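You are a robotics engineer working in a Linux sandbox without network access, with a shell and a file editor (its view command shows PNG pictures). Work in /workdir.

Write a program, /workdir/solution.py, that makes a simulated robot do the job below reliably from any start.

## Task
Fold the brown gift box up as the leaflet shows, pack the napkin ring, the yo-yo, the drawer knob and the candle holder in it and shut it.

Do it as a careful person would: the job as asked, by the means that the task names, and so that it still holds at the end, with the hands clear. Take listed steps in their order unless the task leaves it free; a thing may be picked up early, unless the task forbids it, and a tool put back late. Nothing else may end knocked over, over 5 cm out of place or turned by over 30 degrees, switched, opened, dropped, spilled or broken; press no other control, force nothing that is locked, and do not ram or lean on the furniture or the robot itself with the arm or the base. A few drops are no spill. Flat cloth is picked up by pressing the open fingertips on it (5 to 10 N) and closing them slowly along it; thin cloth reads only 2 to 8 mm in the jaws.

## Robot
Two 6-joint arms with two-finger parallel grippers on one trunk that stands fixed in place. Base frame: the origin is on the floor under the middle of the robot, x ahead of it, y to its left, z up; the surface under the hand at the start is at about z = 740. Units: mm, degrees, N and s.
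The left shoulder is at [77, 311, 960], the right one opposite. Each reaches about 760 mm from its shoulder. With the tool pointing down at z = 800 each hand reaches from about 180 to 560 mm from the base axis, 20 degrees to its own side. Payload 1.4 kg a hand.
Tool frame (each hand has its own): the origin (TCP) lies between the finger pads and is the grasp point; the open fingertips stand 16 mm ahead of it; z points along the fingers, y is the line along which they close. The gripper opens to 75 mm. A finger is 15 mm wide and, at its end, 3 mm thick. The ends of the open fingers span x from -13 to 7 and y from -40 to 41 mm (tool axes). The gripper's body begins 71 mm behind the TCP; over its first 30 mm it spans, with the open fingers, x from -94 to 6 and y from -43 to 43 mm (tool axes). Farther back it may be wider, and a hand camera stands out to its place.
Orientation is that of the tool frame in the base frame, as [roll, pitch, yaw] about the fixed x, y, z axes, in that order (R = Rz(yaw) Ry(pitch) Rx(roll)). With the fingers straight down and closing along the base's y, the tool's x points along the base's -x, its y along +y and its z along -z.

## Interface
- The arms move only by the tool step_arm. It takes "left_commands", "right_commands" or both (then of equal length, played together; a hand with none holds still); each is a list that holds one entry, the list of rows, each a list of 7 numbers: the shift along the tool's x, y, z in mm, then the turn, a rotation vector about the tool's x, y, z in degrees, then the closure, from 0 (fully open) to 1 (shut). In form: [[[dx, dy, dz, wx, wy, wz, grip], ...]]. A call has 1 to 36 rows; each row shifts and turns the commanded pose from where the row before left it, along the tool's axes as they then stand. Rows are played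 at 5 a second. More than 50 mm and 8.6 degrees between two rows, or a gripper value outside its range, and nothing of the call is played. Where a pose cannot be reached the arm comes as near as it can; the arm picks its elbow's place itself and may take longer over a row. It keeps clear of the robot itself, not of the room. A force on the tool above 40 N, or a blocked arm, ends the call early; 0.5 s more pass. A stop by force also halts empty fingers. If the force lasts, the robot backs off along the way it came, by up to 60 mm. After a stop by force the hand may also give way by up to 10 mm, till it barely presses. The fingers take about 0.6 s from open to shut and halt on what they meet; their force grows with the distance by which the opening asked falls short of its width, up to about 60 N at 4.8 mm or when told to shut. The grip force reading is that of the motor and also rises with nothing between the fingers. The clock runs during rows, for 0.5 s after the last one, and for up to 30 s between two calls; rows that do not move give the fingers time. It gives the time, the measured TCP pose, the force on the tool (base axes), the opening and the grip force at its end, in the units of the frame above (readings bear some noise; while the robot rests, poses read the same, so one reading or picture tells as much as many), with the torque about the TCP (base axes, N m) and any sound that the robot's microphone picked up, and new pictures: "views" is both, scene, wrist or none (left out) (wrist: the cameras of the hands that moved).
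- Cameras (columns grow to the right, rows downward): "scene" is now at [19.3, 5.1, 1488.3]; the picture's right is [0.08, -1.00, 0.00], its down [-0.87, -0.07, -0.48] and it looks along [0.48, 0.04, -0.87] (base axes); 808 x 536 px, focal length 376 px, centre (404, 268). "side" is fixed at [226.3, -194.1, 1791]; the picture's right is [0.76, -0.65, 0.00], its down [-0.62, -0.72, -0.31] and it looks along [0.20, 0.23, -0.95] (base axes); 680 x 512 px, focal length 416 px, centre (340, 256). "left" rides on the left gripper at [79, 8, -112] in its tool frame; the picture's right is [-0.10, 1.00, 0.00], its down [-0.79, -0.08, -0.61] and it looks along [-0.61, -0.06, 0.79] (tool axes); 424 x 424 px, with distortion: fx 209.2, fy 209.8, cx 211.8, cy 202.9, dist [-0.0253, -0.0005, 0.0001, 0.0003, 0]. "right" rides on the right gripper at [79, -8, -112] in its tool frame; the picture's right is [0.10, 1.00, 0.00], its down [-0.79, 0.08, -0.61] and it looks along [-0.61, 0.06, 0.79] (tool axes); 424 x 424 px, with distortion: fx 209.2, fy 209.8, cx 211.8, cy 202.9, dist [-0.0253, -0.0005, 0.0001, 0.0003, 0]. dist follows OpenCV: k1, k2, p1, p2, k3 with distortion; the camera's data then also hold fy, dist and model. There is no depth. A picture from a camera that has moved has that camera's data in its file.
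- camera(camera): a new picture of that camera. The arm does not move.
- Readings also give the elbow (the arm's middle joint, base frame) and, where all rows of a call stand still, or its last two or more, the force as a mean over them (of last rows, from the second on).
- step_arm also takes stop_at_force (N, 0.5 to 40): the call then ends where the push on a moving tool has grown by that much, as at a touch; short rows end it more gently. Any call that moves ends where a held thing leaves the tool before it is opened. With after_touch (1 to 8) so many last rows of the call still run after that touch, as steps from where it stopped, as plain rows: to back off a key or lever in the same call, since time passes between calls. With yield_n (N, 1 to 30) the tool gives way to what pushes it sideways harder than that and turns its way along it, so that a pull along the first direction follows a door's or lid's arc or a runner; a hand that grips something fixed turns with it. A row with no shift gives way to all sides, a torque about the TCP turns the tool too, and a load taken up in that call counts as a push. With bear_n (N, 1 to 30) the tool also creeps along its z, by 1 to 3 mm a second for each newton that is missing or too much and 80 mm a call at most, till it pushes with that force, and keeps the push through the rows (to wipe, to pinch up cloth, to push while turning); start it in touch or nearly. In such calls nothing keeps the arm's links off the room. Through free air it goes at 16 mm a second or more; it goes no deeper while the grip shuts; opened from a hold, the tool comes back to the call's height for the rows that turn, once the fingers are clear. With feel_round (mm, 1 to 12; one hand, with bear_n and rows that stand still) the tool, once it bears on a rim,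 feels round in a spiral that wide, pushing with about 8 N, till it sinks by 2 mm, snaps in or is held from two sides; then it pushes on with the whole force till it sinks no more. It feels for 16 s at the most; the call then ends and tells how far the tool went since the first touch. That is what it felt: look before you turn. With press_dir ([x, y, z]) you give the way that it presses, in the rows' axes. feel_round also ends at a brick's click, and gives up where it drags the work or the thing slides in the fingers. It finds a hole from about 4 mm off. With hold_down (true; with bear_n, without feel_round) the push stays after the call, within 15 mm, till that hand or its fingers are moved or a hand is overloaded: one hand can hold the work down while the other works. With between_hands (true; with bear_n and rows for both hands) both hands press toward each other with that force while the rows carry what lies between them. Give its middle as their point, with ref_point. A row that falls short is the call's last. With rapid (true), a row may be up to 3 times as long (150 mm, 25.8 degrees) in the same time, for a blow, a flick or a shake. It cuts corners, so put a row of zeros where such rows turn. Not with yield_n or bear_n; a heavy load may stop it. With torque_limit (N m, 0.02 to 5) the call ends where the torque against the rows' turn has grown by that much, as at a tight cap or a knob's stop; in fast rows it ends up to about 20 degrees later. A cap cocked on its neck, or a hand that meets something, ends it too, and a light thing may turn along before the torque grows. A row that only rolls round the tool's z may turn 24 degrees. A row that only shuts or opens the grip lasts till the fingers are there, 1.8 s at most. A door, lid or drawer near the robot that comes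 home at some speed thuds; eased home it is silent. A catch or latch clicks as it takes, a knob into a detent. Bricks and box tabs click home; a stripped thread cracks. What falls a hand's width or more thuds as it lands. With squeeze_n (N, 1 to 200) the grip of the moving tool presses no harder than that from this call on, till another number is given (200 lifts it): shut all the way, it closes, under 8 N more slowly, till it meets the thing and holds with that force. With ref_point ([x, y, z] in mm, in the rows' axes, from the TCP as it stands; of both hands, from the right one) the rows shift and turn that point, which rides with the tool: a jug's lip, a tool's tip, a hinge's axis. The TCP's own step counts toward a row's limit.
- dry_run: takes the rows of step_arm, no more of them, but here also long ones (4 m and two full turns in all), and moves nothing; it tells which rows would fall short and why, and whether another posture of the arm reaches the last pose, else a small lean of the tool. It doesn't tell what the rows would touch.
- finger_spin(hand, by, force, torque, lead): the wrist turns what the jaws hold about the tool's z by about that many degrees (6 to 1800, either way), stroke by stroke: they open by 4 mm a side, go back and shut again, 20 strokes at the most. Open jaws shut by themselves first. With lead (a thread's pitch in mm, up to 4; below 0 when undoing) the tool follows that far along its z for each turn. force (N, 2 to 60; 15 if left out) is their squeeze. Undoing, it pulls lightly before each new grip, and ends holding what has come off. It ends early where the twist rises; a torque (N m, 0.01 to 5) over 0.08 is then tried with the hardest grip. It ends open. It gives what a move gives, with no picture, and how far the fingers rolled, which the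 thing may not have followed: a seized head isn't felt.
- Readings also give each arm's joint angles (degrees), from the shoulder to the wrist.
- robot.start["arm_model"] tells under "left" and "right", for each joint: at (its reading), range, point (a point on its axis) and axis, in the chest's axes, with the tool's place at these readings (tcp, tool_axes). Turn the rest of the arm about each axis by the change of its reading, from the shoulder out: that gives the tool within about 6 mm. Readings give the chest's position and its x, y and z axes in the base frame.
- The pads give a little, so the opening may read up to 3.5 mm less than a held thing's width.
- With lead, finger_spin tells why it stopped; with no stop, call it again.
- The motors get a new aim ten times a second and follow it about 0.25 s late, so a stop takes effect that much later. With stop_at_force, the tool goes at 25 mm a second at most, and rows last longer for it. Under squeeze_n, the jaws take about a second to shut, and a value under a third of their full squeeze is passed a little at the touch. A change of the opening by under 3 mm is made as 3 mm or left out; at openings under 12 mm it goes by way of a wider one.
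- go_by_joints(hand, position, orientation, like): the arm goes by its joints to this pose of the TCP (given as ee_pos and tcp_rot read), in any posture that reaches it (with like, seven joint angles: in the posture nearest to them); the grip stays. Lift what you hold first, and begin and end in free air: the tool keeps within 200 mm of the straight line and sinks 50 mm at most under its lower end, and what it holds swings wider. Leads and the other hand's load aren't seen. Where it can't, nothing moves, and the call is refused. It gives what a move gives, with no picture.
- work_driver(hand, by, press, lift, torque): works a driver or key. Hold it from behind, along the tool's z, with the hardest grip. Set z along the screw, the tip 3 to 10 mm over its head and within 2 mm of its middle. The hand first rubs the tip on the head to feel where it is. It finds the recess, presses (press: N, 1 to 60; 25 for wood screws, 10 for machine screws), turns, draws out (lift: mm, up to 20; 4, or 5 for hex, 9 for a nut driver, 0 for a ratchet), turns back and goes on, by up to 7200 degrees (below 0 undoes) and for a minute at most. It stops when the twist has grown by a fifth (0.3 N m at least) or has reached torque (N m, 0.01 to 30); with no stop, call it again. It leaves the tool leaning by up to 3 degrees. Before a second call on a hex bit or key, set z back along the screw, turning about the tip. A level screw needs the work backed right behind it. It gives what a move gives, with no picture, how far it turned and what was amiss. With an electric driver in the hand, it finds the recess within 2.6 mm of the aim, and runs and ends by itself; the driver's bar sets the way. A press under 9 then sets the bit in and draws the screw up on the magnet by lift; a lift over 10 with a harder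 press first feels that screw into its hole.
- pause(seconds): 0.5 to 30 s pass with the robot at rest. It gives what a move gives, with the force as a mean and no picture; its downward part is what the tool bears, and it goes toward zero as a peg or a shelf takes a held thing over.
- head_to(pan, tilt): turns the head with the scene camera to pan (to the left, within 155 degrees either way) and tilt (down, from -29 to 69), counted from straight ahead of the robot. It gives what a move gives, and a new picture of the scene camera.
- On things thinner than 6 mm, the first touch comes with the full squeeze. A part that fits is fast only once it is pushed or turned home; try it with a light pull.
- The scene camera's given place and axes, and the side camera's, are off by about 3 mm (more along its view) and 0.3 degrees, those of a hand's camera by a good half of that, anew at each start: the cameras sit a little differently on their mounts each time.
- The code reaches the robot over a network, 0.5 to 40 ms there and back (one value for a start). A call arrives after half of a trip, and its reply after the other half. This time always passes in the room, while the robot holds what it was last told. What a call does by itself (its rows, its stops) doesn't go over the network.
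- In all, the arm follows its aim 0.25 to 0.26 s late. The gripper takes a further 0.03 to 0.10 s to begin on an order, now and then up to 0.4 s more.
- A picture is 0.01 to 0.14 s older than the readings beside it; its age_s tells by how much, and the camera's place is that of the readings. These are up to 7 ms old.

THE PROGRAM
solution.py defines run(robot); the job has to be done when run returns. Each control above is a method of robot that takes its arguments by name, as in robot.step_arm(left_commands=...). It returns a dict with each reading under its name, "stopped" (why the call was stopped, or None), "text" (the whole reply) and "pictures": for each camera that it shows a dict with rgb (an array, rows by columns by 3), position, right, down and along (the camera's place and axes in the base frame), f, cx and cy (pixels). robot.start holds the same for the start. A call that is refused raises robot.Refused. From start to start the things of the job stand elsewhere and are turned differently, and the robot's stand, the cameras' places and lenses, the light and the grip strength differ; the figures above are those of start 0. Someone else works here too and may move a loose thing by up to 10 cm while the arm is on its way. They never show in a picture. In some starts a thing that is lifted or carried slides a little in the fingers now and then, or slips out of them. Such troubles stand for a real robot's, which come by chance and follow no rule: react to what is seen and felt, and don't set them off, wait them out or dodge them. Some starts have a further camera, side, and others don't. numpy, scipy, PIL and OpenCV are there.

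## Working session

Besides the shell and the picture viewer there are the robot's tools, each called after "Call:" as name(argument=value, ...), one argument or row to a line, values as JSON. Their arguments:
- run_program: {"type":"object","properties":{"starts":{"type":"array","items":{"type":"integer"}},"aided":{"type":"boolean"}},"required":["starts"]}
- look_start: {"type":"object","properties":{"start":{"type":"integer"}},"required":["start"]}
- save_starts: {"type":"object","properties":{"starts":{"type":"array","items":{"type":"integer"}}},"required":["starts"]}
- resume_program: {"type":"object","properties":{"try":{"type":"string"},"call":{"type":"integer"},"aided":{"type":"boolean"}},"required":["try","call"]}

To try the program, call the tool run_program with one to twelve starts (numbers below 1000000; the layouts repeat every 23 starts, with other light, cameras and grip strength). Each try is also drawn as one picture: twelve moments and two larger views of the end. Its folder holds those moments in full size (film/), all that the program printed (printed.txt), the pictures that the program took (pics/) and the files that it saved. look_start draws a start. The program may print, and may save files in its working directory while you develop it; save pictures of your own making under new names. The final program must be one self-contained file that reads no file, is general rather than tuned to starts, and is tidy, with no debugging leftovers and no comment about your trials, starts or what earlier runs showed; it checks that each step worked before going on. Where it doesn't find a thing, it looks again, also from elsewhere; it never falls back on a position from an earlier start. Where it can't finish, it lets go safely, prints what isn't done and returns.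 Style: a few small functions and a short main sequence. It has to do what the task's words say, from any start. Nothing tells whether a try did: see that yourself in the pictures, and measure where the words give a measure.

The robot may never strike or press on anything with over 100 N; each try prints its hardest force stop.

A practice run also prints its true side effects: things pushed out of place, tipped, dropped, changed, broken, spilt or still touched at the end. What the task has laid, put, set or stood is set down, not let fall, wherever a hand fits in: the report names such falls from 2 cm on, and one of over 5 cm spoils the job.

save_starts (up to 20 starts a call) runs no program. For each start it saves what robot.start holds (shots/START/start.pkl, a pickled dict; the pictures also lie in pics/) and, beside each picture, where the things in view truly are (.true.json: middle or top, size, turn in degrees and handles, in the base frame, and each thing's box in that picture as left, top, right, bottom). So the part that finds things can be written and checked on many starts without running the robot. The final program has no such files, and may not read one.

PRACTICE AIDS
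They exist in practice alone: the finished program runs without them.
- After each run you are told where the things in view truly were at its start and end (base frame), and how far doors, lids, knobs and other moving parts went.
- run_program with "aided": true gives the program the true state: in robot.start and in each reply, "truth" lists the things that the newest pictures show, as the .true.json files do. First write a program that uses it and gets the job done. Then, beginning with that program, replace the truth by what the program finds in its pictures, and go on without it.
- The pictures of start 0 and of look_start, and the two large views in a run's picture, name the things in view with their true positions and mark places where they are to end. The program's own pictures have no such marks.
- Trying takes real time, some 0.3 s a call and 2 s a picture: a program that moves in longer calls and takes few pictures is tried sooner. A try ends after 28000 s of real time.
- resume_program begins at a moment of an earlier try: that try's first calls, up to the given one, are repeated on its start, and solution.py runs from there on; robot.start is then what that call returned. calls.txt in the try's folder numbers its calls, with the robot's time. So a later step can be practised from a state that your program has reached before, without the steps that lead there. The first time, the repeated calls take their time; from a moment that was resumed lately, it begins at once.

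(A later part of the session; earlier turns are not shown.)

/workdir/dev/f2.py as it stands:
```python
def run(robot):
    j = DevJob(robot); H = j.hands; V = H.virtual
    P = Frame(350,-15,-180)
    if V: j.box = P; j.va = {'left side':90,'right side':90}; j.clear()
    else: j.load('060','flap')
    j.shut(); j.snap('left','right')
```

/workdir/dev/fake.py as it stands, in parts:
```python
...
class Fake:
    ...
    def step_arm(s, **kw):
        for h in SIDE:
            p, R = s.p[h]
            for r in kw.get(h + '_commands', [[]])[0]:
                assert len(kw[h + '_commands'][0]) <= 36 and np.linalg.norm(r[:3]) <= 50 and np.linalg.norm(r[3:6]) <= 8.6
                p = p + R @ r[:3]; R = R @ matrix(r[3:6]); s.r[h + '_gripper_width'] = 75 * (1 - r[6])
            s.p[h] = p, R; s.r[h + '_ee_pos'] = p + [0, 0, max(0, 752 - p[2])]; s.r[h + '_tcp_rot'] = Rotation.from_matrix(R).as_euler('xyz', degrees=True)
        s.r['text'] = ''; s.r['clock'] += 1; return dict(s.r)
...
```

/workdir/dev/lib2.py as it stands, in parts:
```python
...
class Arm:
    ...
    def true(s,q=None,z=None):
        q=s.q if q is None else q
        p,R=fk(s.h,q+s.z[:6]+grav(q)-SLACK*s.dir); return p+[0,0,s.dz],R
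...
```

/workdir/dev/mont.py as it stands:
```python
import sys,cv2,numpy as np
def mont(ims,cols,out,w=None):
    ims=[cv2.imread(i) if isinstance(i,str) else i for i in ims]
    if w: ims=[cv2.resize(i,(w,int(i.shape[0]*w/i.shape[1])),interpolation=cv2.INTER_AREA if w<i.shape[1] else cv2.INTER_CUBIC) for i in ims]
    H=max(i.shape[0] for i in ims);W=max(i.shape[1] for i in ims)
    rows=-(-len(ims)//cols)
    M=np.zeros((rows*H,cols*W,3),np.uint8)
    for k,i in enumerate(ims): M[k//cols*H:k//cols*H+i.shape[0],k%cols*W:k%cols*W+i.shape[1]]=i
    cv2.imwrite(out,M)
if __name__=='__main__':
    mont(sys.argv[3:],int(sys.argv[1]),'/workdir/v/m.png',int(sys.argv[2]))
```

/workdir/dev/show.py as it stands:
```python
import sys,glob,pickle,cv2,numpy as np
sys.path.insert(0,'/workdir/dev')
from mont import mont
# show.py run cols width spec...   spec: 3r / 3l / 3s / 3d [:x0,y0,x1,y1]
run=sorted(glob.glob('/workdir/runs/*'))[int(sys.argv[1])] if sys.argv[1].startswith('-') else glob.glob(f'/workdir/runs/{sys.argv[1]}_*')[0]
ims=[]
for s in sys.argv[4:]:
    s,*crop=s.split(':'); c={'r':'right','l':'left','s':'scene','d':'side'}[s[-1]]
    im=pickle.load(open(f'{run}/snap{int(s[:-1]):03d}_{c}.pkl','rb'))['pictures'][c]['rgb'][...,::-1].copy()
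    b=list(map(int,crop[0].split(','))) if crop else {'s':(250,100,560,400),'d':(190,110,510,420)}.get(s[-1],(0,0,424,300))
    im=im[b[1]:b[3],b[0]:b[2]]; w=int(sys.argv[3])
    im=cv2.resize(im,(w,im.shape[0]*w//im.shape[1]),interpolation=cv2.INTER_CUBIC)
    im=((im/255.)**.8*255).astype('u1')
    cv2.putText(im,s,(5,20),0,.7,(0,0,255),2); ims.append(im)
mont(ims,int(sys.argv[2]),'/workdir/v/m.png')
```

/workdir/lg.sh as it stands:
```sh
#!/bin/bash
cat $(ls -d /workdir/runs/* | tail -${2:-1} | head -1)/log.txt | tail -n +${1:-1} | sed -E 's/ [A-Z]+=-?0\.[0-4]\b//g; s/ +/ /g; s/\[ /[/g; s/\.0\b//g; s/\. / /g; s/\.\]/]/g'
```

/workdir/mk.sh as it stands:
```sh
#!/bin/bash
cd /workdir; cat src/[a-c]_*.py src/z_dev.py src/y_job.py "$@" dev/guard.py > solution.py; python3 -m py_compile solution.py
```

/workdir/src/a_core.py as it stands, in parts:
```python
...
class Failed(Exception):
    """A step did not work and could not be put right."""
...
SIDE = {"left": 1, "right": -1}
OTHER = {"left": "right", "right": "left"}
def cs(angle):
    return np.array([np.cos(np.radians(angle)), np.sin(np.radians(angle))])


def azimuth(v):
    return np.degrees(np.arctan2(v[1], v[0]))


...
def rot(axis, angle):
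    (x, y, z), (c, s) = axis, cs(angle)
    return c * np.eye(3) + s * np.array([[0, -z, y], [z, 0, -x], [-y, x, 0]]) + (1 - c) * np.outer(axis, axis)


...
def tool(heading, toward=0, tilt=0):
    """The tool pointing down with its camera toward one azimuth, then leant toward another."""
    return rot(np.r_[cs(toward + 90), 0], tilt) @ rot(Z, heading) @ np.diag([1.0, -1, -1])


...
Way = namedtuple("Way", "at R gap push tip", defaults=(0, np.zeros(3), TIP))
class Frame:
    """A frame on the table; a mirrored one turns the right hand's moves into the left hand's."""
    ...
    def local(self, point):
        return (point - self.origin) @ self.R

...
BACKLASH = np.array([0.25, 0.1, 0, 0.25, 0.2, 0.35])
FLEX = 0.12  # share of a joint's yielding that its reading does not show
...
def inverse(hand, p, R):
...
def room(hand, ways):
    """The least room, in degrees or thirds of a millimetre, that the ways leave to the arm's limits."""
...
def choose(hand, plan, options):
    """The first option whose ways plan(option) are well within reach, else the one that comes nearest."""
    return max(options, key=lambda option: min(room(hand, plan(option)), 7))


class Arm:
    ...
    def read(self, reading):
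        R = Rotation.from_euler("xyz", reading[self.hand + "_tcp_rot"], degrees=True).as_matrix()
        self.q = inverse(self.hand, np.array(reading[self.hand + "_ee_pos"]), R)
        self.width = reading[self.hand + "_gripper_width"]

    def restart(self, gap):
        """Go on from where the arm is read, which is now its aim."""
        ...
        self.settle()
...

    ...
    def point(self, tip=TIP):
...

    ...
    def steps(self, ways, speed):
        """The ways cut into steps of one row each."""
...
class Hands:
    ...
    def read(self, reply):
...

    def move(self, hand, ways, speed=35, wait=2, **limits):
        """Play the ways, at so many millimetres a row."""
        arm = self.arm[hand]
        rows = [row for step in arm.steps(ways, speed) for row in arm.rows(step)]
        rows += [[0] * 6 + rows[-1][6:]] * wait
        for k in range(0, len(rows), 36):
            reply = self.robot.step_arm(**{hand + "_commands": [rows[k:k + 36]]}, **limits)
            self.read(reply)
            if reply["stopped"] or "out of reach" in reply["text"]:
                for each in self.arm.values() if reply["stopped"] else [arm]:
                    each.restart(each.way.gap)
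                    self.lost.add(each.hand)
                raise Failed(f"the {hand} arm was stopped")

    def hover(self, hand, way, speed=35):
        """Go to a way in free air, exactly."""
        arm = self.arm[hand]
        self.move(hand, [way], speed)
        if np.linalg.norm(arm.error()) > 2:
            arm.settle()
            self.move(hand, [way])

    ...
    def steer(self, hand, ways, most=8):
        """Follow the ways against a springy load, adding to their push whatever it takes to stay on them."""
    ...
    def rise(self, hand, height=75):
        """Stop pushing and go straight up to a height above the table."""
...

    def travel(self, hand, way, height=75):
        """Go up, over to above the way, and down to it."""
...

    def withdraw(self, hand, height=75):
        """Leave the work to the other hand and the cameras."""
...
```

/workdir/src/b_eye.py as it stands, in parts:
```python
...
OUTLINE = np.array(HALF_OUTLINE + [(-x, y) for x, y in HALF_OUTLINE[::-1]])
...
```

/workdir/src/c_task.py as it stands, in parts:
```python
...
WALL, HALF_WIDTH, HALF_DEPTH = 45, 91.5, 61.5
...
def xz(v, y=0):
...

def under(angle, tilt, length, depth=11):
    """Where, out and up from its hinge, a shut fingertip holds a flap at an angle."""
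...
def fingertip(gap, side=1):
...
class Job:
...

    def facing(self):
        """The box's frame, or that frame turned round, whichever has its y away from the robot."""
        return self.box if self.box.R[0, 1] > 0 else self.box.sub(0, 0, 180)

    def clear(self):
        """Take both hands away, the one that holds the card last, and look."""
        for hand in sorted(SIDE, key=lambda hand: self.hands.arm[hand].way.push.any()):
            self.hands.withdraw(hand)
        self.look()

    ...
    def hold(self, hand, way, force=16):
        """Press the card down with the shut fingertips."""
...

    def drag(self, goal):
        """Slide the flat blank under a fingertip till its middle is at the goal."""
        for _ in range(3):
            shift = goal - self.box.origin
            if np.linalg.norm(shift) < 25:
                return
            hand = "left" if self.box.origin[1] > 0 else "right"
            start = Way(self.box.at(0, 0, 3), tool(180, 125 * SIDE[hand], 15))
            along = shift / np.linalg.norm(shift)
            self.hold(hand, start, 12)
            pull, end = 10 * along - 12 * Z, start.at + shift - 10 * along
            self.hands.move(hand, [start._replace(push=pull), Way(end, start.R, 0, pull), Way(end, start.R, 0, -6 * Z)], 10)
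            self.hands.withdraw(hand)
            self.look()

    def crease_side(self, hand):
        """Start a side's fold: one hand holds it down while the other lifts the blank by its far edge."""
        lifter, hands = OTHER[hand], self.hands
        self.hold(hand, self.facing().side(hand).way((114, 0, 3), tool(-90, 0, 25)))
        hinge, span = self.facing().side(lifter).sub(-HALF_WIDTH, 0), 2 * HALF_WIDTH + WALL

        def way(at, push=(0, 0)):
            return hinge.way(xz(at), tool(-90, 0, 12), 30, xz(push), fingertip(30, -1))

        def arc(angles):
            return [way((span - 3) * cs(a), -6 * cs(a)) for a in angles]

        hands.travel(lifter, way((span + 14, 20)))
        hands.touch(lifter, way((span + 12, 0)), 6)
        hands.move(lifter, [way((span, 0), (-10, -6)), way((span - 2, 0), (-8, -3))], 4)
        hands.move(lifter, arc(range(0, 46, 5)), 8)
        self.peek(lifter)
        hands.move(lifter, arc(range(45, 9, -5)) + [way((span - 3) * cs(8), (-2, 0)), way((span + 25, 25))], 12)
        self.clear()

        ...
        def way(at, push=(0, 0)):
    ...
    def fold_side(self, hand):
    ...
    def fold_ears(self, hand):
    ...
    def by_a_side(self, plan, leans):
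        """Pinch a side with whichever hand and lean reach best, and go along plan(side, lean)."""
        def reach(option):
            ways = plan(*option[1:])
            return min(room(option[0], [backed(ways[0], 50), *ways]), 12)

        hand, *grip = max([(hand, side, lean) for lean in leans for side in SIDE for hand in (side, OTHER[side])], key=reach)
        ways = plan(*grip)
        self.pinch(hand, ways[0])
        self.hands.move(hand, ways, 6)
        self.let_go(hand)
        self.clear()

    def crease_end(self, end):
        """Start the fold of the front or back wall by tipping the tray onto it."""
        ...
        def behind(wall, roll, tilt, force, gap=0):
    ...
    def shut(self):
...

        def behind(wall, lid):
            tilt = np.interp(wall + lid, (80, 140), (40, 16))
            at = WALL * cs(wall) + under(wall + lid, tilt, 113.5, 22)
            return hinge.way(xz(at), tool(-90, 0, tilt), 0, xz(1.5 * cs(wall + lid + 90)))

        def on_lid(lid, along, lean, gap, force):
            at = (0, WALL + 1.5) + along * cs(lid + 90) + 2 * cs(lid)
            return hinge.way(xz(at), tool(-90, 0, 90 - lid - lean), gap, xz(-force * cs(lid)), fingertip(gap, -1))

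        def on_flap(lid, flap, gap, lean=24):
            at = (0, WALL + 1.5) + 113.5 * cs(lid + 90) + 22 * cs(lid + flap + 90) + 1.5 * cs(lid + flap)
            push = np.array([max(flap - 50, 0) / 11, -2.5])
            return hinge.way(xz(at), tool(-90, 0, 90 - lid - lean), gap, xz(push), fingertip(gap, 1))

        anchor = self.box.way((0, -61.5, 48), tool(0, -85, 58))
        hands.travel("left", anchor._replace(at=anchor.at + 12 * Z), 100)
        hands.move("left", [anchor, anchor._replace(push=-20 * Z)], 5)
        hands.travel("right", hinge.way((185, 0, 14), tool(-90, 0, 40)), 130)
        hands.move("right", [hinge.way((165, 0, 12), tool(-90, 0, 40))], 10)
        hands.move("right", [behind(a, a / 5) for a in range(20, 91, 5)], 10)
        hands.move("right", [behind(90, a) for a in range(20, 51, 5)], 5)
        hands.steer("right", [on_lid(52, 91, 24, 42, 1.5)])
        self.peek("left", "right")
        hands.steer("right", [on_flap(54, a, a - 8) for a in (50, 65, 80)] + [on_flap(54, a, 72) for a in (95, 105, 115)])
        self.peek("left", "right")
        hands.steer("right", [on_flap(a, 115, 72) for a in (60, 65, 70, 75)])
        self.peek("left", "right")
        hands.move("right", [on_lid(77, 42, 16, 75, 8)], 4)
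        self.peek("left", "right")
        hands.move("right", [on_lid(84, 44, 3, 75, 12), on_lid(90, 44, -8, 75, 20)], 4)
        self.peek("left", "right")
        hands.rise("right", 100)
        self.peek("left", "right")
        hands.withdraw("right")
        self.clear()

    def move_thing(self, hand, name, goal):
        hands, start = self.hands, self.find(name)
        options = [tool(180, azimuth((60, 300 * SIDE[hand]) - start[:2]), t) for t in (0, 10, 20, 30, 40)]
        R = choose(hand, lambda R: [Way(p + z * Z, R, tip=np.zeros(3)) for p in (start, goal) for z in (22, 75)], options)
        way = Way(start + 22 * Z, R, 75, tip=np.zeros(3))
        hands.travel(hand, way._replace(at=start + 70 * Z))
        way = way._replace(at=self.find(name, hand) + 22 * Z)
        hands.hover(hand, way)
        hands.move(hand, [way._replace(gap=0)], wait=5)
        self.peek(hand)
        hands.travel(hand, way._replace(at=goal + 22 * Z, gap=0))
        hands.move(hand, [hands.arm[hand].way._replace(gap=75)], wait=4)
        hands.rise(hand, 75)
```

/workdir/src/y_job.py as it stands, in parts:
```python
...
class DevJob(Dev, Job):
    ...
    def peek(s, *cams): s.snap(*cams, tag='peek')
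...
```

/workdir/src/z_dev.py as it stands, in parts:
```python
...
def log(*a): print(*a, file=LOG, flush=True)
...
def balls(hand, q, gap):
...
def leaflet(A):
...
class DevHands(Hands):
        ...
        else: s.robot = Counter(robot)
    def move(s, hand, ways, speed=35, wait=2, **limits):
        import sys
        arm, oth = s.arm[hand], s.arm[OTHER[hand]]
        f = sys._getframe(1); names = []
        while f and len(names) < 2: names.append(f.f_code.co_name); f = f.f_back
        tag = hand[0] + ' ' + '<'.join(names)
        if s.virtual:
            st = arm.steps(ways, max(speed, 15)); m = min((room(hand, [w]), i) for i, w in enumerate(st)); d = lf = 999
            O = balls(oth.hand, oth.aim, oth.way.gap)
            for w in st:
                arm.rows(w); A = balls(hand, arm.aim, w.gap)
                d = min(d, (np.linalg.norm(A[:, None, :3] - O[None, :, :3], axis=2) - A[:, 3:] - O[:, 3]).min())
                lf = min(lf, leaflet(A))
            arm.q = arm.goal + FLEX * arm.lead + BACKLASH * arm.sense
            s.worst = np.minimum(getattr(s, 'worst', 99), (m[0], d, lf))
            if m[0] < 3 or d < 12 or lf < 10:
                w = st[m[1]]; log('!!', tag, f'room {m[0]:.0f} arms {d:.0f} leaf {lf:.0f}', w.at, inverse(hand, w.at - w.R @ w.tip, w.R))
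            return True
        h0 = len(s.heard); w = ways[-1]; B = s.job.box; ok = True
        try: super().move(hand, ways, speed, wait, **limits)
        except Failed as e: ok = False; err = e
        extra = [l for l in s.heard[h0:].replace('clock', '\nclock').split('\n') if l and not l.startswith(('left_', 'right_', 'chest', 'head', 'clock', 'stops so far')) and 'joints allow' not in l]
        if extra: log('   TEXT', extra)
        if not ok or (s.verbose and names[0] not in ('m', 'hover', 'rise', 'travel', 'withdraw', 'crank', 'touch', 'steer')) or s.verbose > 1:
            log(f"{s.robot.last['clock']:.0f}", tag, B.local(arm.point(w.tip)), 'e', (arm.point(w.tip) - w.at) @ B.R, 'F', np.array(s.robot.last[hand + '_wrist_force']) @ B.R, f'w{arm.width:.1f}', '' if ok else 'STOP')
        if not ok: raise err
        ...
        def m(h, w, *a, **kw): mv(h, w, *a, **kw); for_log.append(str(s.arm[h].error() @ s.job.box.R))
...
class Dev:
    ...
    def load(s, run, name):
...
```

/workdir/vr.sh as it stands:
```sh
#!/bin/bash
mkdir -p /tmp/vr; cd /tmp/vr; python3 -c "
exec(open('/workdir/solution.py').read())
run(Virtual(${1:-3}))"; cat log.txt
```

```bash
cd /workdir; python3 - <<'E'
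s=open('src/c_task.py').read()
a=s.index('        def behind(wall, lid):'); b=s.index('    def move_thing')
s=s[:a]+'''        def behind(wall, lid):
            tilt, depth = np.interp(wall + lid, (90, 150), (40, 16)), np.interp(wall + lid, (75, 125), (22, 56))
            at = WALL * cs(wall) + under(wall + lid, tilt, 113.5, depth)
            return hinge.way(xz(at), tool(-90, 0, tilt), 0, xz(depth / 20 * cs(wall + lid + 90)))

        def astride(lid, span, push, finger):
            """One fingertip is on the lid's middle, the other is so far ahead along it and so deep under its face."""
            gap, lean = np.hypot(*span), azimuth(span)
            at = (3, WALL + 1.5) + 57 * cs(lid + 90) + 1.5 * cs(lid) + (finger > 0) * gap * cs(lid + 90 + lean)
            return hinge.way(xz(at), tool(-90, 0, 90 - lid - lean), gap, xz(push), fingertip(gap, finger))

        def hooked(lid, flap):
            return astride(lid, (56.5, 1.5) + 21 * cs(flap) + 1.5 * cs(flap - 90), ((flap - 55) / 11, -3.5), 1)

        anchor = self.box.way((0, -61.5, 48), tool(0, -85, 58))
        hands.travel("left", anchor._replace(at=anchor.at + 12 * Z), 100)
        hands.move("left", [anchor, anchor._replace(push=-20 * Z)], 5)
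        hands.travel("right", hinge.way((185, 0, 14), tool(-90, 0, 40)), 130)
        hands.move("right", [hinge.way((165, 0, 12), tool(-90, 0, 40))], 10)
        hands.move("right", [behind(a, a / 5) for a in range(20, 91, 5)], 10)
        hands.move("right", [behind(90, a) for a in range(20, 61, 5)], 5)
        hands.steer("right", [astride(62, (73, 16), (-1, -3), -1)])
        self.peek("left", "right")
        hands.steer("right", [hooked(63, a) for a in (60, 80, 100, 115)])
        self.peek("left", "right")
        hands.steer("right", [hooked(a, 115) for a in (67, 71, 75)])
        self.peek("left", "right")
        hands.move("right", [astride(77, (60, 20), (1, -8), -1)], 4)
        self.peek("left", "right")
        hands.move("right", [astride(84, (64, 5), (0, -12), -1), astride(90, (64, -8), (0, -18), -1)], 4)
        self.peek("left", "right")
        hands.rise("right", 100)
        self.peek("left", "right")
        hands.withdraw("right")
        self.clear()

'''+s[b:]
open('src/c_task.py','w').write(s)
E
./mk.sh dev/f2.py; ./vr.sh
```

```text
(no output)
```

Call:
resume_program(
  try="060_start3",
  call=393,
  aided=true,
)

```text
start 3: the program ran to its end; ended at 779 s after 52 calls; force stops 0; side effects: none; picture: runs/063_start3/film.png
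truly, at the start (base frame, mm): brown gift box middle [391.0, -45.0, 741.0], turned -92.0 degrees; napkin ring middle [543.0, 216.0, 754.0], turned -150.0 degrees; brown gift box inside top [393.0, -45.0, 743.0], turned -92.0 degrees; yo-yo middle [321.0, 174.0, 754.0], turned -76.0 degrees; drawer knob middle [587.0, -268.0, 753.0], turned -73.0 degrees; candle holder middle [376.0, -261.0, 753.0], turned 103.0 degrees; brown gift box left front ear middle [308.0, 71.0, 741.0], turned to -0.0 degrees (shut 90.0, open 0.0); brown gift box right front ear middle [301.0, -157.0, 741.0], turned to -0.0 degrees (shut 90.0, open 0.0); brown gift box inner wall middle [256.0, -42.0, 741.0], turned to -0.0 degrees (shut 90.0, open 0.0); brown gift box left side middle [394.0, 69.0, 741.0], turned to 0.0 degrees (shut 90.0, open 0.0); brown gift box wall top middle [281.0, -42.0, 741.0], turned to -0.0 degrees (shut 90.0, open 0.0); brown gift box right side middle [388.0, -159.0, 741.0], turned to 0.0 degrees (shut 90.0, open 0.0); brown gift box front wall middle [307.0, -43.0, 741.0], turned to -0.0 degrees (shut 90.0, open 0.0); brown gift box right back ear middle [472.0, -161.0, 741.0], turned to 0.0 degrees (shut 90.0, open 0.0); brown gift box left back ear middle [478.0, 66.0, 741.0], turned to 0.0 degrees (shut 90.0, open 0.0); brown gift box back wall middle [476.0, -48.0, 741.0], turned to -0.0 degrees (shut 90.0, open 0.0)
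truly, at the end (base frame, mm): brown gift box middle [346.0, -20.0, 741.0], turned -179.0 degrees; napkin ring middle [450.0, 347.0, 754.0], turned -145.0 degrees; brown gift box inside top [346.0, -22.0, 743.0], turned -179.0 degrees; yo-yo middle [337.0, 344.0, 754.0], turned -77.0 degrees; drawer knob middle [461.0, -379.0, 753.0], turned -77.0 degrees; candle holder middle [322.0, -382.0, 753.0], turned 104.0 degrees; brown gift box lid middle [348.0, -106.0, 832.0], turned to 46.1 degrees (shut 90.0, open 0.0); brown gift box lid flap middle [348.0, -84.0, 895.0], turned to 63.2 degrees (shut 90.0, open 0.0); brown gift box right lid wing middle [262.0, -91.0, 833.0], turned to 93.8 degrees (shut 90.0, open 0.0); brown gift box left lid wing middle [434.0, -88.0, 833.0], turned to 94.1 degrees (shut 90.0, open 0.0); brown gift box back wall middle [348.0, -97.0, 759.0], turned to 49.3 degrees (shut 90.0, open 0.0); brown gift box right back ear middle [281.0, -80.0, 764.0], turned to 89.0 degrees (shut 90.0, open 0.0); brown gift box left back ear middle [413.0, -78.0, 763.0], turned to 87.8 degrees (shut 90.0, open 0.0); brown gift box wall top middle [345.0, 38.0, 786.0], turned to 94.0 degrees (shut 90.0, open 0.0); brown gift box front wall middle [345.0, 42.0, 764.0], turned to 89.4 degrees (shut 90.0, open 0.0); brown gift box inner wall middle [345.0, 34.0, 764.0], turned to 85.1 degrees (shut 90.0, open 0.0)
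truly, parts that move: brown gift box left front ear turns from 90 (shut) to 0 (open) degrees: -0 at the start, -0 to -0 on the way, -0 at the end; brown gift box right front ear turns from 90 (shut) to 0 (open) degrees: -0 at the start, -0 to 89.8 on the way, 89.8 at the end; brown gift box inner wall turns from 90 (shut) to 0 (open) degrees: -0 at the start, -0 to 98.3 on the way, 85.1 at the end; brown gift box left side turns from 90 (shut) to 0 (open) degrees: 0 at the start, 0 to 91.6 on the way, 91.3 at the end; brown gift box wall top turns from 90 (shut) to 0 (open) degrees: -0 at the start, -0 to 94 on the way, 94 at the end; brown gift box right side turns from 90 (shut) to 0 (open) degrees: 0 at the start, 0 to 89.9 on the way, 89.8 at the end; brown gift box front wall turns from 90 (shut) to 0 (open) degrees: -0 at the start, -0 to 90.6 on the way, 89.4 at the end; brown gift box right back ear turns from 90 (shut) to 0 (open) degrees: 0 at the start, 0 to 90.3 on the way, 89 at the end
```

```bash
cd /workdir; ./lg.sh
```

```text
721 l shut<run [4 -58 47] e [4 3 -1] F [-2 -2 20] w0 
728 r shut<run [-0 226 11] e [5 -0 -1] F [-2 2 -3] w0 
735 r shut<run [-5 45 111] e [0 1 -3] F [3 3 0] w0 
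740 r shut<run [-2 10 79] e [3 -3 -0] F [3 4 2] w0 
 steer [5 26 -3] [-0 -10 2] [-1 -10 2] [-2 -9 1] push [-1 -2 -3]
 #0 peek [347, -20, 741] -179 0 BW=90 FW=90 IW=85 LLW=96 LS=91 LID=62 LF=50 RLW=96 RS=90 WT=94
 steer [1 -1 -6] [0 -0 -6] [-0 1 -5] [-0 1 -6] [0 -0 3] [-0 -0 3] [0 -2 2] [0 -2 3] [0 -1 2] [0 -2 2] push [-0 6 -2]
 #1 peek [347, -20, 741] -179 0 BW=84 FW=90 IW=85 LLW=96 LS=91 LID=70 LF=98 RFE=90 RLW=96 RS=90 WT=94
 steer [1 -4 -2] [1 -4 -2] [1 -3 -2] [1 -2 -3] [1 -1 -1] [2 -1 -2] [2 -0 -2] push [-1 8 -1]
 #2 peek [347, -20, 741] -179 0 BW=86 FW=90 IW=85 LLW=94 LS=91 LID=80 LF=112 RFE=90 RLW=94 WT=94
764 r shut<run [-1 17 54] e [4 8 -7] F [-4 -4 5] w63.7 
 #3 peek [347, -20, 741] -179 0 BW=86 FW=90 IW=85 LLW=94 LS=91 LID=82 LF=107 RFE=90 RLW=94 WT=94
767 r shut<run [-2 16 55] e [3 8 7] F [-4 -5 19] w65.5 
 #4 peek [347, -20, 741] -179 0 BW=86 FW=90 IW=85 LLW=94 LS=91 LID=82 LF=99 RFE=90 RLW=94 WT=94
 #5 peek [347, -20, 741] -179 0 BW=86 FW=90 IW=85 LLW=94 LS=91 LID=81 LF=93 RFE=90 RLW=94 RS=90 WT=94
 #6 [346, -20, 741] -179 0 BW=49 FW=89 IW=85 LBE=88 LLW=94 LID=46 LF=63 RBE=89 RLW=94 WT=94
 #7 [346, -20, 741] -179 0 BW=49 FW=89 IW=85 LBE=88 LLW=94 LID=46 LF=63 RBE=89 RLW=94 WT=94
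```

```bash
cd /workdir; python3 - <<'E'
s=open('src/c_task.py').read()
a=s.index('        hands.move("right", [astride(77, (60'); b=s.index('    def move_thing')
s=s[:a]+'''        hands.move("right", [astride(77, (70, 26), (0, -7), -1), astride(80, (74, 6), (0, -9), -1)], 4)
        self.peek("left", "right")
        hands.move("left", [anchor, anchor._replace(at=self.box.at(0, -90, 56))], 8)
        self.peek("left", "right")
        hands.move("right", [astride(90, (74, -10), (0, -20), -1)], 4)
        self.peek("left", "right")
        hands.rise("right", 100)
        self.peek("left", "right")
        self.clear()

'''+s[b:]
open('src/c_task.py','w').write(s)
E
./mk.sh dev/f2.py; ./vr.sh
```

```text
!! l shut<run room 17 arms 1 leaf 116 [350.  46. 788.] [ 17.  36. 129. -16.  38.  32.]
```

Call:
resume_program(
  try="060_start3",
  call=393,
  aided=true,
)

```text
start 3: the program ran to its end; ended at 782 s after 55 calls; force stops 0; side effects: none; picture: runs/064_start3/film.png
truly, at the start (base frame, mm): brown gift box middle [391.0, -45.0, 741.0], turned -92.0 degrees; napkin ring middle [543.0, 216.0, 754.0], turned -150.0 degrees; brown gift box inside top [393.0, -45.0, 743.0], turned -92.0 degrees; yo-yo middle [321.0, 174.0, 754.0], turned -76.0 degrees; drawer knob middle [587.0, -268.0, 753.0], turned -73.0 degrees; candle holder middle [376.0, -261.0, 753.0], turned 103.0 degrees; brown gift box left front ear middle [308.0, 71.0, 741.0], turned to -0.0 degrees (shut 90.0, open 0.0); brown gift box right front ear middle [301.0, -157.0, 741.0], turned to -0.0 degrees (shut 90.0, open 0.0); brown gift box inner wall middle [256.0, -42.0, 741.0], turned to -0.0 degrees (shut 90.0, open 0.0); brown gift box left side middle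 [394.0, 69.0, 741.0], turned to 0.0 degrees (shut 90.0, open 0.0); brown gift box wall top middle [281.0, -42.0, 741.0], turned to -0.0 degrees (shut 90.0, open 0.0); brown gift box right side middle [388.0, -159.0, 741.0], turned to 0.0 degrees (shut 90.0, open 0.0); brown gift box front wall middle [307.0, -43.0, 741.0], turned to -0.0 degrees (shut 90.0, open 0.0); brown gift box right back ear middle [472.0, -161.0, 741.0], turned to 0.0 degrees (shut 90.0, open 0.0); brown gift box left back ear middle [478.0, 66.0, 741.0], turned to 0.0 degrees (shut 90.0, open 0.0); brown gift box back wall middle [476.0, -48.0, 741.0], turned to -0.0 degrees (shut 90.0, open 0.0)
truly, at the end (base frame, mm): brown gift box middle [347.0, -20.0, 741.0], turned -179.0 degrees; napkin ring middle [450.0, 347.0, 754.0], turned -145.0 degrees; brown gift box inside top [347.0, -21.0, 743.0], turned -179.0 degrees; yo-yo middle [337.0, 344.0, 754.0], turned -77.0 degrees; drawer knob middle [461.0, -379.0, 753.0], turned -77.0 degrees; candle holder middle [322.0, -382.0, 753.0], turned 104.0 degrees; brown gift box back wall middle [348.0, -82.0, 764.0], turned to 87.4 degrees (shut 90.0, open 0.0); brown gift box right back ear middle [282.0, -79.0, 764.0], turned to 89.4 degrees (shut 90.0, open 0.0); brown gift box left back ear middle [413.0, -77.0, 763.0], turned to 89.4 degrees (shut 90.0, open 0.0); brown gift box wall top middle [346.0, 39.0, 786.0], turned to 94.8 degrees (shut 90.0, open 0.0); brown gift box front wall middle [346.0, 42.0, 764.0], turned to 89.4 degrees (shut 90.0, open 0.0); brown gift box inner wall middle [346.0, 35.0, 764.0], turned to 84.2 degrees (shut 90.0, open 0.0); brown gift box lid middle [347.0, -27.0, 783.0], turned to 95.9 degrees (shut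 90.0, open 0.0); brown gift box lid flap middle [346.0, 31.0, 762.0], turned to 83.6 degrees (shut 90.0, open 0.0); brown gift box right lid wing middle [261.0, -27.0, 767.0], turned to 93.6 degrees (shut 90.0, open 0.0); brown gift box right side middle [255.0, -21.0, 764.0], turned to 89.8 degrees (shut 90.0, open 0.0)
truly, parts that move: brown gift box left front ear turns from 90 (shut) to 0 (open) degrees: -0 at the start, -0 to -0 on the way, -0 at the end; brown gift box right front ear turns from 90 (shut) to 0 (open) degrees: -0 at the start, -0 to 89.6 on the way, 89.6 at the end; brown gift box inner wall turns from 90 (shut) to 0 (open) degrees: -0 at the start, -0 to 98.3 on the way, 84.2 at the end; brown gift box left side turns from 90 (shut) to 0 (open) degrees: 0 at the start, 0 to 91.6 on the way, 91.3 at the end; brown gift box wall top turns from 90 (shut) to 0 (open) degrees: -0 at the start, -0 to 94.9 on the way, 94.8 at the end; brown gift box right side turns from 90 (shut) to 0 (open) degrees: 0 at the start, 0 to 89.9 on the way, 89.8 at the end; brown gift box front wall turns from 90 (shut) to 0 (open) degrees: -0 at the start, -0 to 90.6 on the way, 89.4 at the end; brown gift box right back ear turns from 90 (shut) to 0 (open) degrees: 0 at the start, 0 to 90.3 on the way, 89.4 at the end
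```

```bash
cd /workdir; ./lg.sh 9
```

```text
 steer [1 -2 -3] [1 -2 -3] [1 -2 -3] [1 -2 -2] [1 -1 0] [2 -1 -1] push [-1 7 -2]
 #2 peek [347, -20, 741] -179 0 BW=86 FW=90 IW=85 LLW=94 LS=91 LID=80 LF=110 RFE=90 RLW=94 WT=94
766 r shut<run [-1 21 44] e [4 13 -14] F [-4 -1 4] w73.8 
 #3 peek [347, -20, 741] -179 0 BW=87 FW=89 IW=84 LLW=94 LS=91 LID=96 LF=84 RFE=90 RLW=94 WT=95
770 l shut<run [3 -89 52] e [3 1 -4] F [-2 1 -3] w0 
 #4 peek [347, -20, 741] -179 0 BW=87 FW=89 IW=84 LLW=94 LS=91 LID=96 LF=84 RFE=90 RLW=94 WT=95
771 r shut<run [-2 20 45] e [3 12 -3] F [-3 -1 18] w74.2 
 #5 peek [347, -20, 741] -179 0 BW=87 FW=89 IW=84 LLW=94 LS=91 LID=96 LF=84 RFE=90 RLW=94 WT=95
 #6 peek [347, -20, 741] -179 0 BW=87 FW=89 IW=84 LLW=94 LS=91 LID=96 LF=84 RFE=90 RLW=94 WT=95
 #7 [347, -20, 741] -179 0 BW=87 FW=89 IW=84 LBE=89 LID=96 LF=84 RBE=89 RFE=90 RLW=94 WT=95
 #8 [347, -20, 741] -179 0 BW=87 FW=89 IW=84 LBE=89 LID=96 LF=84 RBE=89 RFE=90 RLW=94 RS=90 WT=95
```

```bash
cd /workdir; python3 dev/show.py -1 3 480 2l 3l 6l 2r 6r 7s
```

```text
(no output)
```

View /workdir/v/m.png

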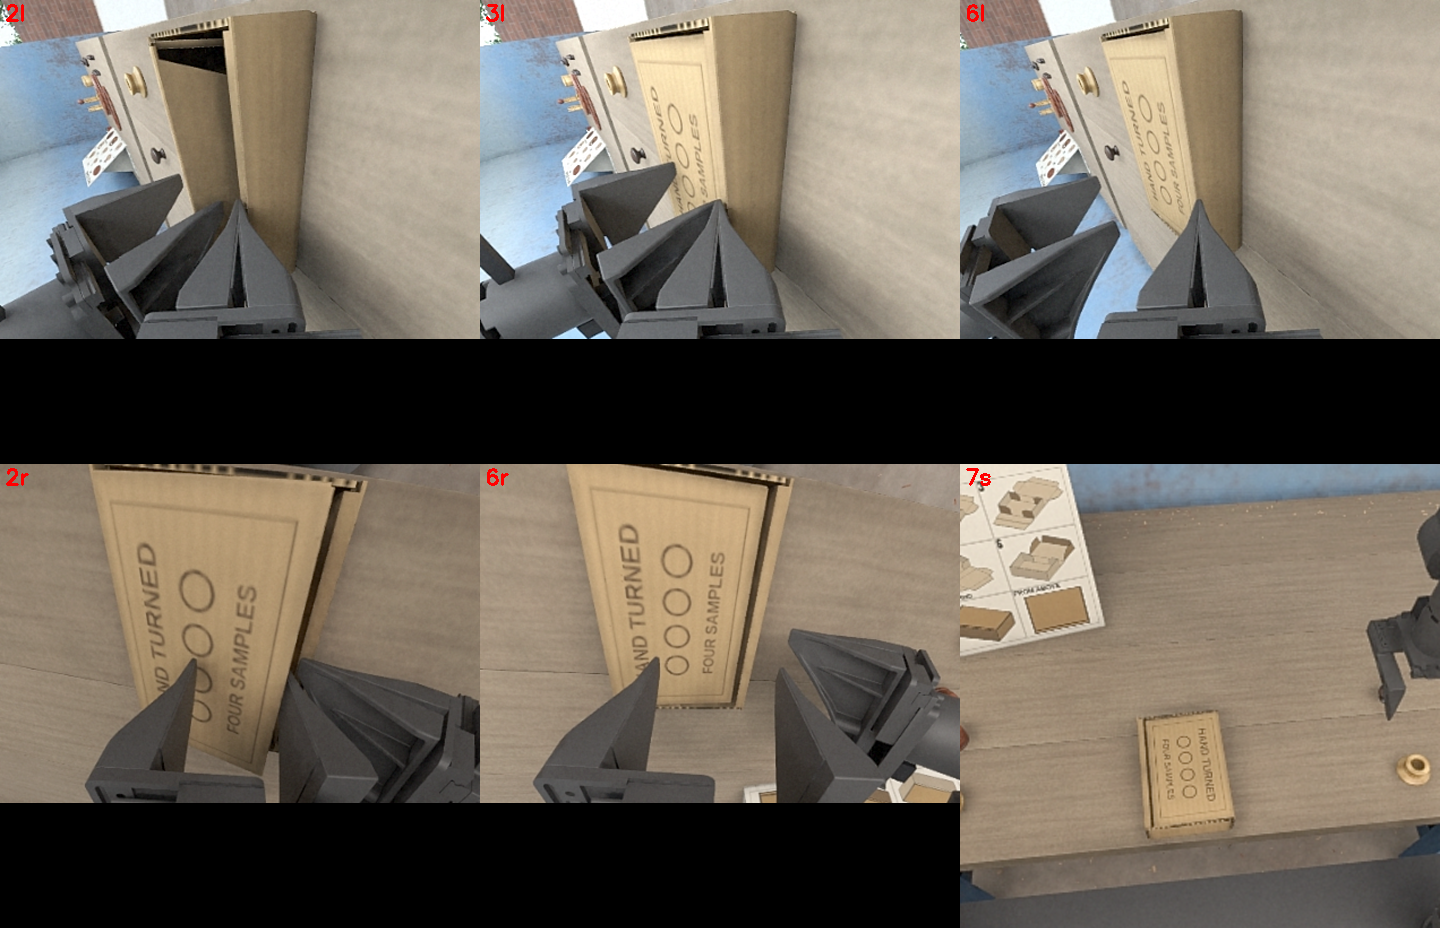

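```bash
cd /workdir; cat dev/leaf.py; python3 dev/leaf.py 2>&1 | head -30; python3 - <<'E'
import pickle,glob,json,numpy as np
np.set_printoptions(precision=0,suppress=True,linewidth=200)
for n in range(23):
    T={}
    for f in glob.glob(f'/workdir/shots/{n}/pics/*.true.json'):
        t=json.load(open(f)); t=t['things'] if isinstance(t,dict) else t
        for x in t: T[x['name']]=x
    b=T['brown gift box']; P=[T[k]['centre'][:2] if k in T else (np.nan,np.nan) for k in ('napkin ring','yo-yo','drawer knob','candle holder')]
    P=np.array(P,float); d=np.linalg.norm(P[:,None]-P,axis=2)+np.eye(4)*999
    print(n,b['centre'][:2],b['yaw'],*P,'min',np.nanmin(d).round(),[k for k in T if 'gift' not in k and k not in ('napkin ring','yo-yo','drawer knob','candle holder','leaflet')])
E
```

```text
import pickle,numpy as np,cv2
exec(open('src/a_core.py').read()); exec(open('src/b_eye.py').read())
def ground(P,uv):
    c=P.data; d=P.axes@np.r_[(np.array(uv)-(c['cx'],c['cy']))/c['f'],1]; return P.position+d*(740-P.position[2])/d[2]
def board(p,step=3):
    u,v=np.meshgrid(np.arange(0,-420,-step)[::-1],np.arange(0,1,step/325)[::-1]); f=Frame(*p)
    return f.origin+np.stack([u,v*188,v*265],-1)@f.R.T
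def rect(P,p,step=3):
    return cv2.remap(P.g,(P.project(board(p,step))-.5).astype('f4'),None,1,borderValue=0)
def pic(s,c):
    P=Picture(s['pictures'][c]); g=P.data['rgb'].astype('f4').mean(2); P.g=cv2.GaussianBlur(g,(0,0),1.5)-cv2.GaussianBlur(g,(0,0),6); P.g/=np.sqrt(cv2.GaussianBlur(P.g**2,(0,0),10))+3; return P
S=[pickle.load(open(f'shots/{n}/start.pkl','rb')) for n in range(23)]
P=pic(S[0],'scene'); a,b=ground(P,(201,186)),ground(P,(366,170)); p0=(b[0],b[1],azimuth(b-a)); T=rect(P,p0,8)
from scipy.optimize import minimize
out={}
for n,s in enumerate(S):
    Ps=[pic(s,c) for c in ('scene','side') if c in s['pictures']]
    f=lambda p,Ps=Ps: -sum((rect(P,p,8)*T).mean() for P in Ps)
    G=sorted((f((x,y,w),Ps[:1]),x,y,w) for x in range(540,800,14) for y in range(-20,240,14) for w in range(-90,-69,4))
    r=min((minimize(f,g[1:],method='Nelder-Mead',options=dict(initial_simplex=np.array(g[1:])+np.eye(4,3)*[8,8,2])) for g in G[:4]),key=lambda r:r.fun)
    out[n]=r.x; print(n,r.x.round(),round(r.fun/len(Ps),2),end=' | ')
pickle.dump(out,open('dev/leaf.pkl','wb'))
0 [719. 159. -78.] -0.56 | 1 [568.  30. -85.] -0.28 | 2 [717.  47. -77.] -0.48 | 3 [614.  77. -86.] -0.2 | 4 [631. 108. -77.] -0.29 | 5 [680. 142. -72.] -0.27 | 6 [740.  96. -72.] -0.36 | 7 [779.  24. -80.] -0.45 | 8 [586. 171. -83.] -0.23 | 9 [675.  48. -75.] -0.34 | 10 [609. 197. -79.] -0.32 | 11 [595. 103. -83.] -0.26 | 12 [665. 138. -80.] -0.25 | 13 [747.   4. -76.] -0.5 | 14 [684.  64. -75.] -0.32 | 15 [610. 114. -81.] -0.17 | 16 [761. 186. -76.] -0.27 | 17 [579. 158. -94.] -0.24 | 18 [597. 124. -76.] -0.26 | 19 [586. 113. -81.] -0.32 | 20 [602. 195. -86.] -0.26 | 21 [730.   4. -82.] -0.47 | 22 [719.  83. -80.] -0.31 | 0 [464.0, 7.0] -107.0 [530. 198.] [494. 307.] [ 302. -273.] [ 458. -277.] min 115.0 []
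1 [315.0, -69.0] -80.0 [374. 238.] [262. 174.] [ 336. -310.] [ 253. -388.] min 114.0 []
2 [397.0, -61.0] -101.0 [423. 174.] [515. 100.] [ 543. -315.] [ 448. -270.] min 105.0 []
3 [391.0, -45.0] -92.0 [543. 216.] [321. 174.] [ 587. -268.] [ 376. -261.] min 211.0 []
4 [392.0, -94.0] -83.0 [282. 159.] [441. 161.] [ 285. -317.] [ 534. -308.] min 159.0 []
5 [337.0, 38.0] -73.0 [250. 224.] [374. 356.] [ 444. -117.] [ 281. -197.] min 181.0 []
6 [452.0, -10.0] -70.0 [436. 200.] [306. 176.] [ 434. -240.] [ 449. -374.] min 132.0 []
7 [462.0, -139.0] -79.0 [344. 166.] [488. 110.] [ 591. -323.] [ 499. -349.] min 96.0 []
8 [331.0, 11.0] -94.0 [407. 230.] [282. 300.] [ 238. -162.] [ 342. -235.] min 127.0 []
9 [408.0, -135.0] -64.0 [454. 169.] [358. 172.] [ 327. -356.] [ 425. -428.] min 96.0 []
10 [418.0, 91.0] -111.0 [473. 356.] [306. 279.] [ 349. -119.] [ 442. -123.] min 93.0 []
11 [311.0, -63.0] -62.0 [501. 224.] [214. 181.] [ 299. -266.] [ 237. -376.] min 126.0 []
12 [280.0, 52.0] -119.0 [295. 262.] [206. 269.] [ 192. -165.] [ 376. -268.] min 89.0 []
13 [426.0, -241.0] 86.0 [550. -31.] [536.  98.] [ 673. -316.] [ 380. -446.] min 130.0 []
14 [387.0, -31.0] -119.0 [ 293. -229.] [253. 168.] [ 326. -345.] [ 450. -303.] min 121.0 []
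15 [348.0, -73.0] -58.0 [460. 213.] [300. 140.] [ 253. -382.] [ 321. -287.] min 117.0 []
16 [463.0, 74.0] -118.0 [412. 336.] [466. 410.] [ 401. -128.] [ 386. -265.] min 92.0 []
17 [348.0, -22.0] -79.0 [430. 202.] [501. 291.] [ 362. -276.] [ 403. -370.] min 103.0 []
18 [424.0, -158.0] -120.0 [210.  73.] [400. 191.] [ 363. -372.] [297.  33.] min 96.0 []
19 [347.0, -32.0] -79.0 [329. 215.] [467. 254.] [ 250. -196.] [ 285. -392.] min 143.0 []
20 [410.0, 46.0] -82.0 [365. 392.] [322. 256.] [ 495. -138.] [ 278. -195.] min 143.0 []
21 [390.0, -171.0] -105.0 [578.  11.] [322. 119.] [ 320. -382.] [ 575. -422.] min 258.0 []
22 [462.0, -42.0] -94.0 [504. 182.] [315. 172.] [ 332. -376.] [ 510. -264.] min 189.0 []
```

```bash
cd /workdir; python3 - <<'E'
s=open('src/a_core.py').read()
a=s.index('    def move(self, hand, ways'); b=s.index('    def hover(')
s=s[:a]+'''    def play(self, ways, speed=35, wait=2, **limits):
        """Take one hand or both along their ways, at so many millimetres a row."""
        rows = {hand: [row for step in self.arm[hand].steps(ways[hand], speed) for row in self.arm[hand].rows(step)]
                for hand in ways}
        count = max(map(len, rows.values())) + wait
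        for each in rows.values():
            each += [[0] * 6 + each[-1][6:]] * (count - len(each))
        for k in range(0, count, 36):
            reply = self.robot.step_arm(**{hand + "_commands": [rows[hand][k:k + 36]] for hand in rows}, **limits)
            self.read(reply)
            if reply["stopped"] or "out of reach" in reply["text"]:
                for hand in SIDE if reply["stopped"] else rows:
                    self.arm[hand].restart(self.arm[hand].way.gap)
                    self.lost.add(hand)
                raise Failed("an arm was stopped")

    def move(self, hand, ways, speed=35, wait=2, **limits):
        self.play({hand: ways}, speed, wait, **limits)

'''+s[b:]
open('src/a_core.py','w').write(s)

s=open('src/z_dev.py').read()
a=s.index('    def move(s, hand'); b=s.index('    def hover(s')
s=s[:a]+'''    def play(s, ways, speed=35, wait=2, **limits):
        import sys
        f = sys._getframe(1); names = []
        while f and len(names) < 2:
            if f.f_code.co_name not in ('move', 'm', 'play'): names.append(f.f_code.co_name)
            f = f.f_back
        if s.virtual:
            for hand, ws in ways.items():
                arm, oth = s.arm[hand], s.arm[OTHER[hand]]
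                st = arm.steps(ws, max(speed, 25)); m = min((room(hand, [w]), i) for i, w in enumerate(st)); d = lf = 999
                O = balls(oth.hand, oth.aim, oth.way.gap)
                for w in st:
                    arm.rows(w); A = balls(hand, arm.goal, w.gap)
                    if len(ways) == 1: d = min(d, (np.linalg.norm(A[:, None, :3] - O[None, :, :3], axis=2) - A[:, 3:] - O[:, 3]).min())
                    lf = min(lf, leaflet(A))
                arm.q = arm.goal + FLEX * arm.lead + BACKLASH * arm.sense
                s.worst = np.minimum(getattr(s, 'worst', 99), (m[0], d, lf))
                if s.verbose and (m[0] < 3 or d < 5 or lf < 10):
                    w = st[m[1]]; log('!!', hand[0], '<'.join(names), f'room {m[0]:.0f} arms {d:.0f} leaf {lf:.0f}', w.at, inverse(hand, w.at - w.R @ w.tip, w.R))
            return
        h0 = len(s.heard); B = s.job.box; ok = True
        try: super().play(ways, speed, wait, **limits)
        except Failed as e: ok = False; err = e
        extra = [l for l in s.heard[h0:].replace('clock', '\\nclock').split('\\n') if l and not l.startswith(('left_', 'right_', 'chest', 'head', 'clock', 'stops so far')) and 'joints allow' not in l]
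        if extra: log('   TEXT', names, extra)
        for hand, ws in ways.items():
            arm, w = s.arm[hand], ws[-1]
            if not ok or (s.verbose and names[0] not in ('hover', 'rise', 'travel', 'withdraw', 'crank', 'touch', 'steer')) or s.verbose > 1:
                log(f"{s.robot.last['clock']:.0f}", hand[0], '<'.join(names), B.local(arm.point(w.tip)), 'e', (arm.point(w.tip) - w.at) @ B.R, 'F', np.array(s.robot.last[hand + '_wrist_force']) @ B.R, f'w{arm.width:.1f}', '' if ok else 'STOP')
        if not ok: raise err
'''+s[b:]
s=s.replace("O = balls(oth.hand, oth.aim, oth.way.gap)","O = balls(oth.hand, oth.goal, oth.way.gap)")
open('src/z_dev.py','w').write(s)

s=open('src/c_task.py').read()
a=s.index('    def drag('); b=s.index('    def crease_side')
s=s[:a]+'''    def slide(self, goal):
        """Slide and turn the flat blank to a pose, under a fingertip of each hand."""
        for _ in range(8):
            start, shift = self.box.origin, goal.origin - self.box.origin
            turn = min((goal.yaw - self.box.yaw + 135) % 360 - 135, 50)
            if np.linalg.norm(shift) < 15 and abs(turn) < 5:
                return
            turn, ways = max(turn, -50), {}
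            for hand, s in SIDE.items():
                points = [start + u * shift + rot(Z, (u - 0.5) * turn) @ (0, 112 * s, 3) for u in np.linspace(0, 1, 31)]
                R = choose(hand, lambda R: [Way(p, R) for p in points], [tool(180, 120 * s, tilt) for tilt in (15, 30, 45)])
                self.hold(hand, Way(points[0], R), 10)
                ways[hand] = [Way(b, R, 0, 5 * (b - a) / np.linalg.norm(b - a) - 10 * Z) for a, b in zip(points, points[1:])]
            self.hands.play({hand: each[:1] for hand, each in ways.items()}, 12, 0)
            self.hands.play(ways, 12)
            self.clear()
        raise Failed("the blank would not slide")

'''+s[b:]
a=s.index('    def facing('); b=s.index('    def clear(')
s=s[:a]+s[b:]
s=s.replace('self.facing()','self.box')
s=s.replace('''for lean in leans for side in SIDE for hand''','''for lean in leans for side in ("right", "left") for hand''')
open('src/c_task.py','w').write(s)
E
cat > dev/scan.py <<'E'
def blank_leaf(f, y0=-999):
    P=np.array([f.at(x,y) for x,y in OUTLINE]); return leaflet(np.c_[P,np.zeros(len(P))])
def stage(j,f,*fns):
    H=j.hands; H.verbose=0; out=[]
    for fn in fns:
        j.box=f; H.worst=99; fn(); out.append(H.worst)
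    return out
def run(robot):
    j = DevJob(robot); H = j.hands; j.clear()
    import itertools
    for x,y,yaw in itertools.product((370,390,410),(-60,-90),(-100,-108,-116)):
        f=Frame(x,y,yaw); j.va={}
        o=stage(j,f,lambda:[j.crease_side(h) for h in SIDE],lambda:[j.fold_side(h) for h in SIDE],lambda:[j.fold_ears(h) for h in SIDE],lambda:j.crease_end(-1),lambda:j.crease_end(1))
        log(x,y,yaw,'blank',blank_leaf(f).round(),*o)
E
./mk.sh dev/scan.py; time ./vr.sh
```

```text
370 -60 -100 blank 0.0 [16. 99. 74.] [21. 53. 49.] [ 6. 11. 14.] [-8. 99. 80.] [ 9. 99. 99.]
370 -60 -108 blank 17.0 [11. 99. 52.] [11. 53. 22.] [-5. 11. -6.] [ 1. 84. 99.] [11. 99. 99.]
370 -60 -116 blank 38.0 [ 3. 99. 33.] [ 3. 53. -2.] [-17.  11. -12.] [ 6. 99. 67.] [13. 99. 99.]
370 -90 -100 blank 26.0 [12. 99. 62.] [21. 53. 37.] [ 6. 10.  2.] [-4. 99. 90.] [ 9. 99. 99.]
370 -90 -108 blank 45.0 [ 4. 99. 40.] [11. 53. 10.] [ -8.  10. -12.] [ 2. 99. 89.] [11. 99. 99.]
370 -90 -116 blank 54.0 [-8. 99. 21.] [  3.  53. -12.] [-13.  10. -10.] [ 8. 94. 72.] [12. 99. 99.]
390 -60 -100 blank 1.0 [12. 99. 29.] [24. 53.  4.] [  5.  11. -12.] [ 0. 99. 56.] [11. 99. 99.]
390 -60 -108 blank 15.0 [ 4. 99.  8.] [ 18.  53. -12.] [ -8.  11. -22.] [ 7. 99. 38.] [12. 99. 99.]
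390 -60 -116 blank 27.0 [ -8.  99. -12.] [  7.  53. -34.] [-19.  11. -18.] [13. 99. 39.] [15. 99. 99.]
390 -90 -100 blank 20.0 [ 6. 99. 18.] [24. 53. -8.] [  8.  10. -21.] [ 1. 99. 44.] [11. 99. 99.]
390 -90 -108 blank 39.0 [-8. 99. -4.] [ 18.  53. -20.] [ -8.  10. -22.] [ 5. 99. 45.] [12. 99. 99.]
390 -90 -116 blank 43.0 [ -8.  99. -12.] [  7.  53. -34.] [-15.  10. -20.] [14. 99. 28.] [15. 99. 99.]
410 -60 -100 blank 0.0 [  5.  99. -12.] [ 24.  53. -22.] [  2.  11. -34.] [ 7. 99. 12.] [14. 99. 99.]
410 -60 -108 blank 8.0 [ -8.  99. -14.] [ 21.  53. -34.] [-10.  11. -34.] [12. 99. 12.] [15. 99. 99.]
410 -60 -116 blank 11.0 [ -8.  99. -31.] [ -8.  53. -34.] [-21.  11. -33.] [20. 99. -5.] [13. 99. 99.]
410 -90 -100 blank 21.0 [ -8.  99. -12.] [ 24.  52. -31.] [ -8.  10. -34.] [ 4. 99.  0.] [15. 99. 99.]
410 -90 -108 blank 25.0 [ -8.  99. -22.] [ 16.  52. -34.] [ -8.  10. -34.] [12. 99. -0.] [15. 99. 99.]
410 -90 -116 blank 35.0 [ -8.  99. -34.] [ -8.  54. -34.] [-18.   2. -30.] [15. 99. -8.] [13. 99. 99.]
real	0m53.927s
user	0m53.953s
sys	0m0.068s
```

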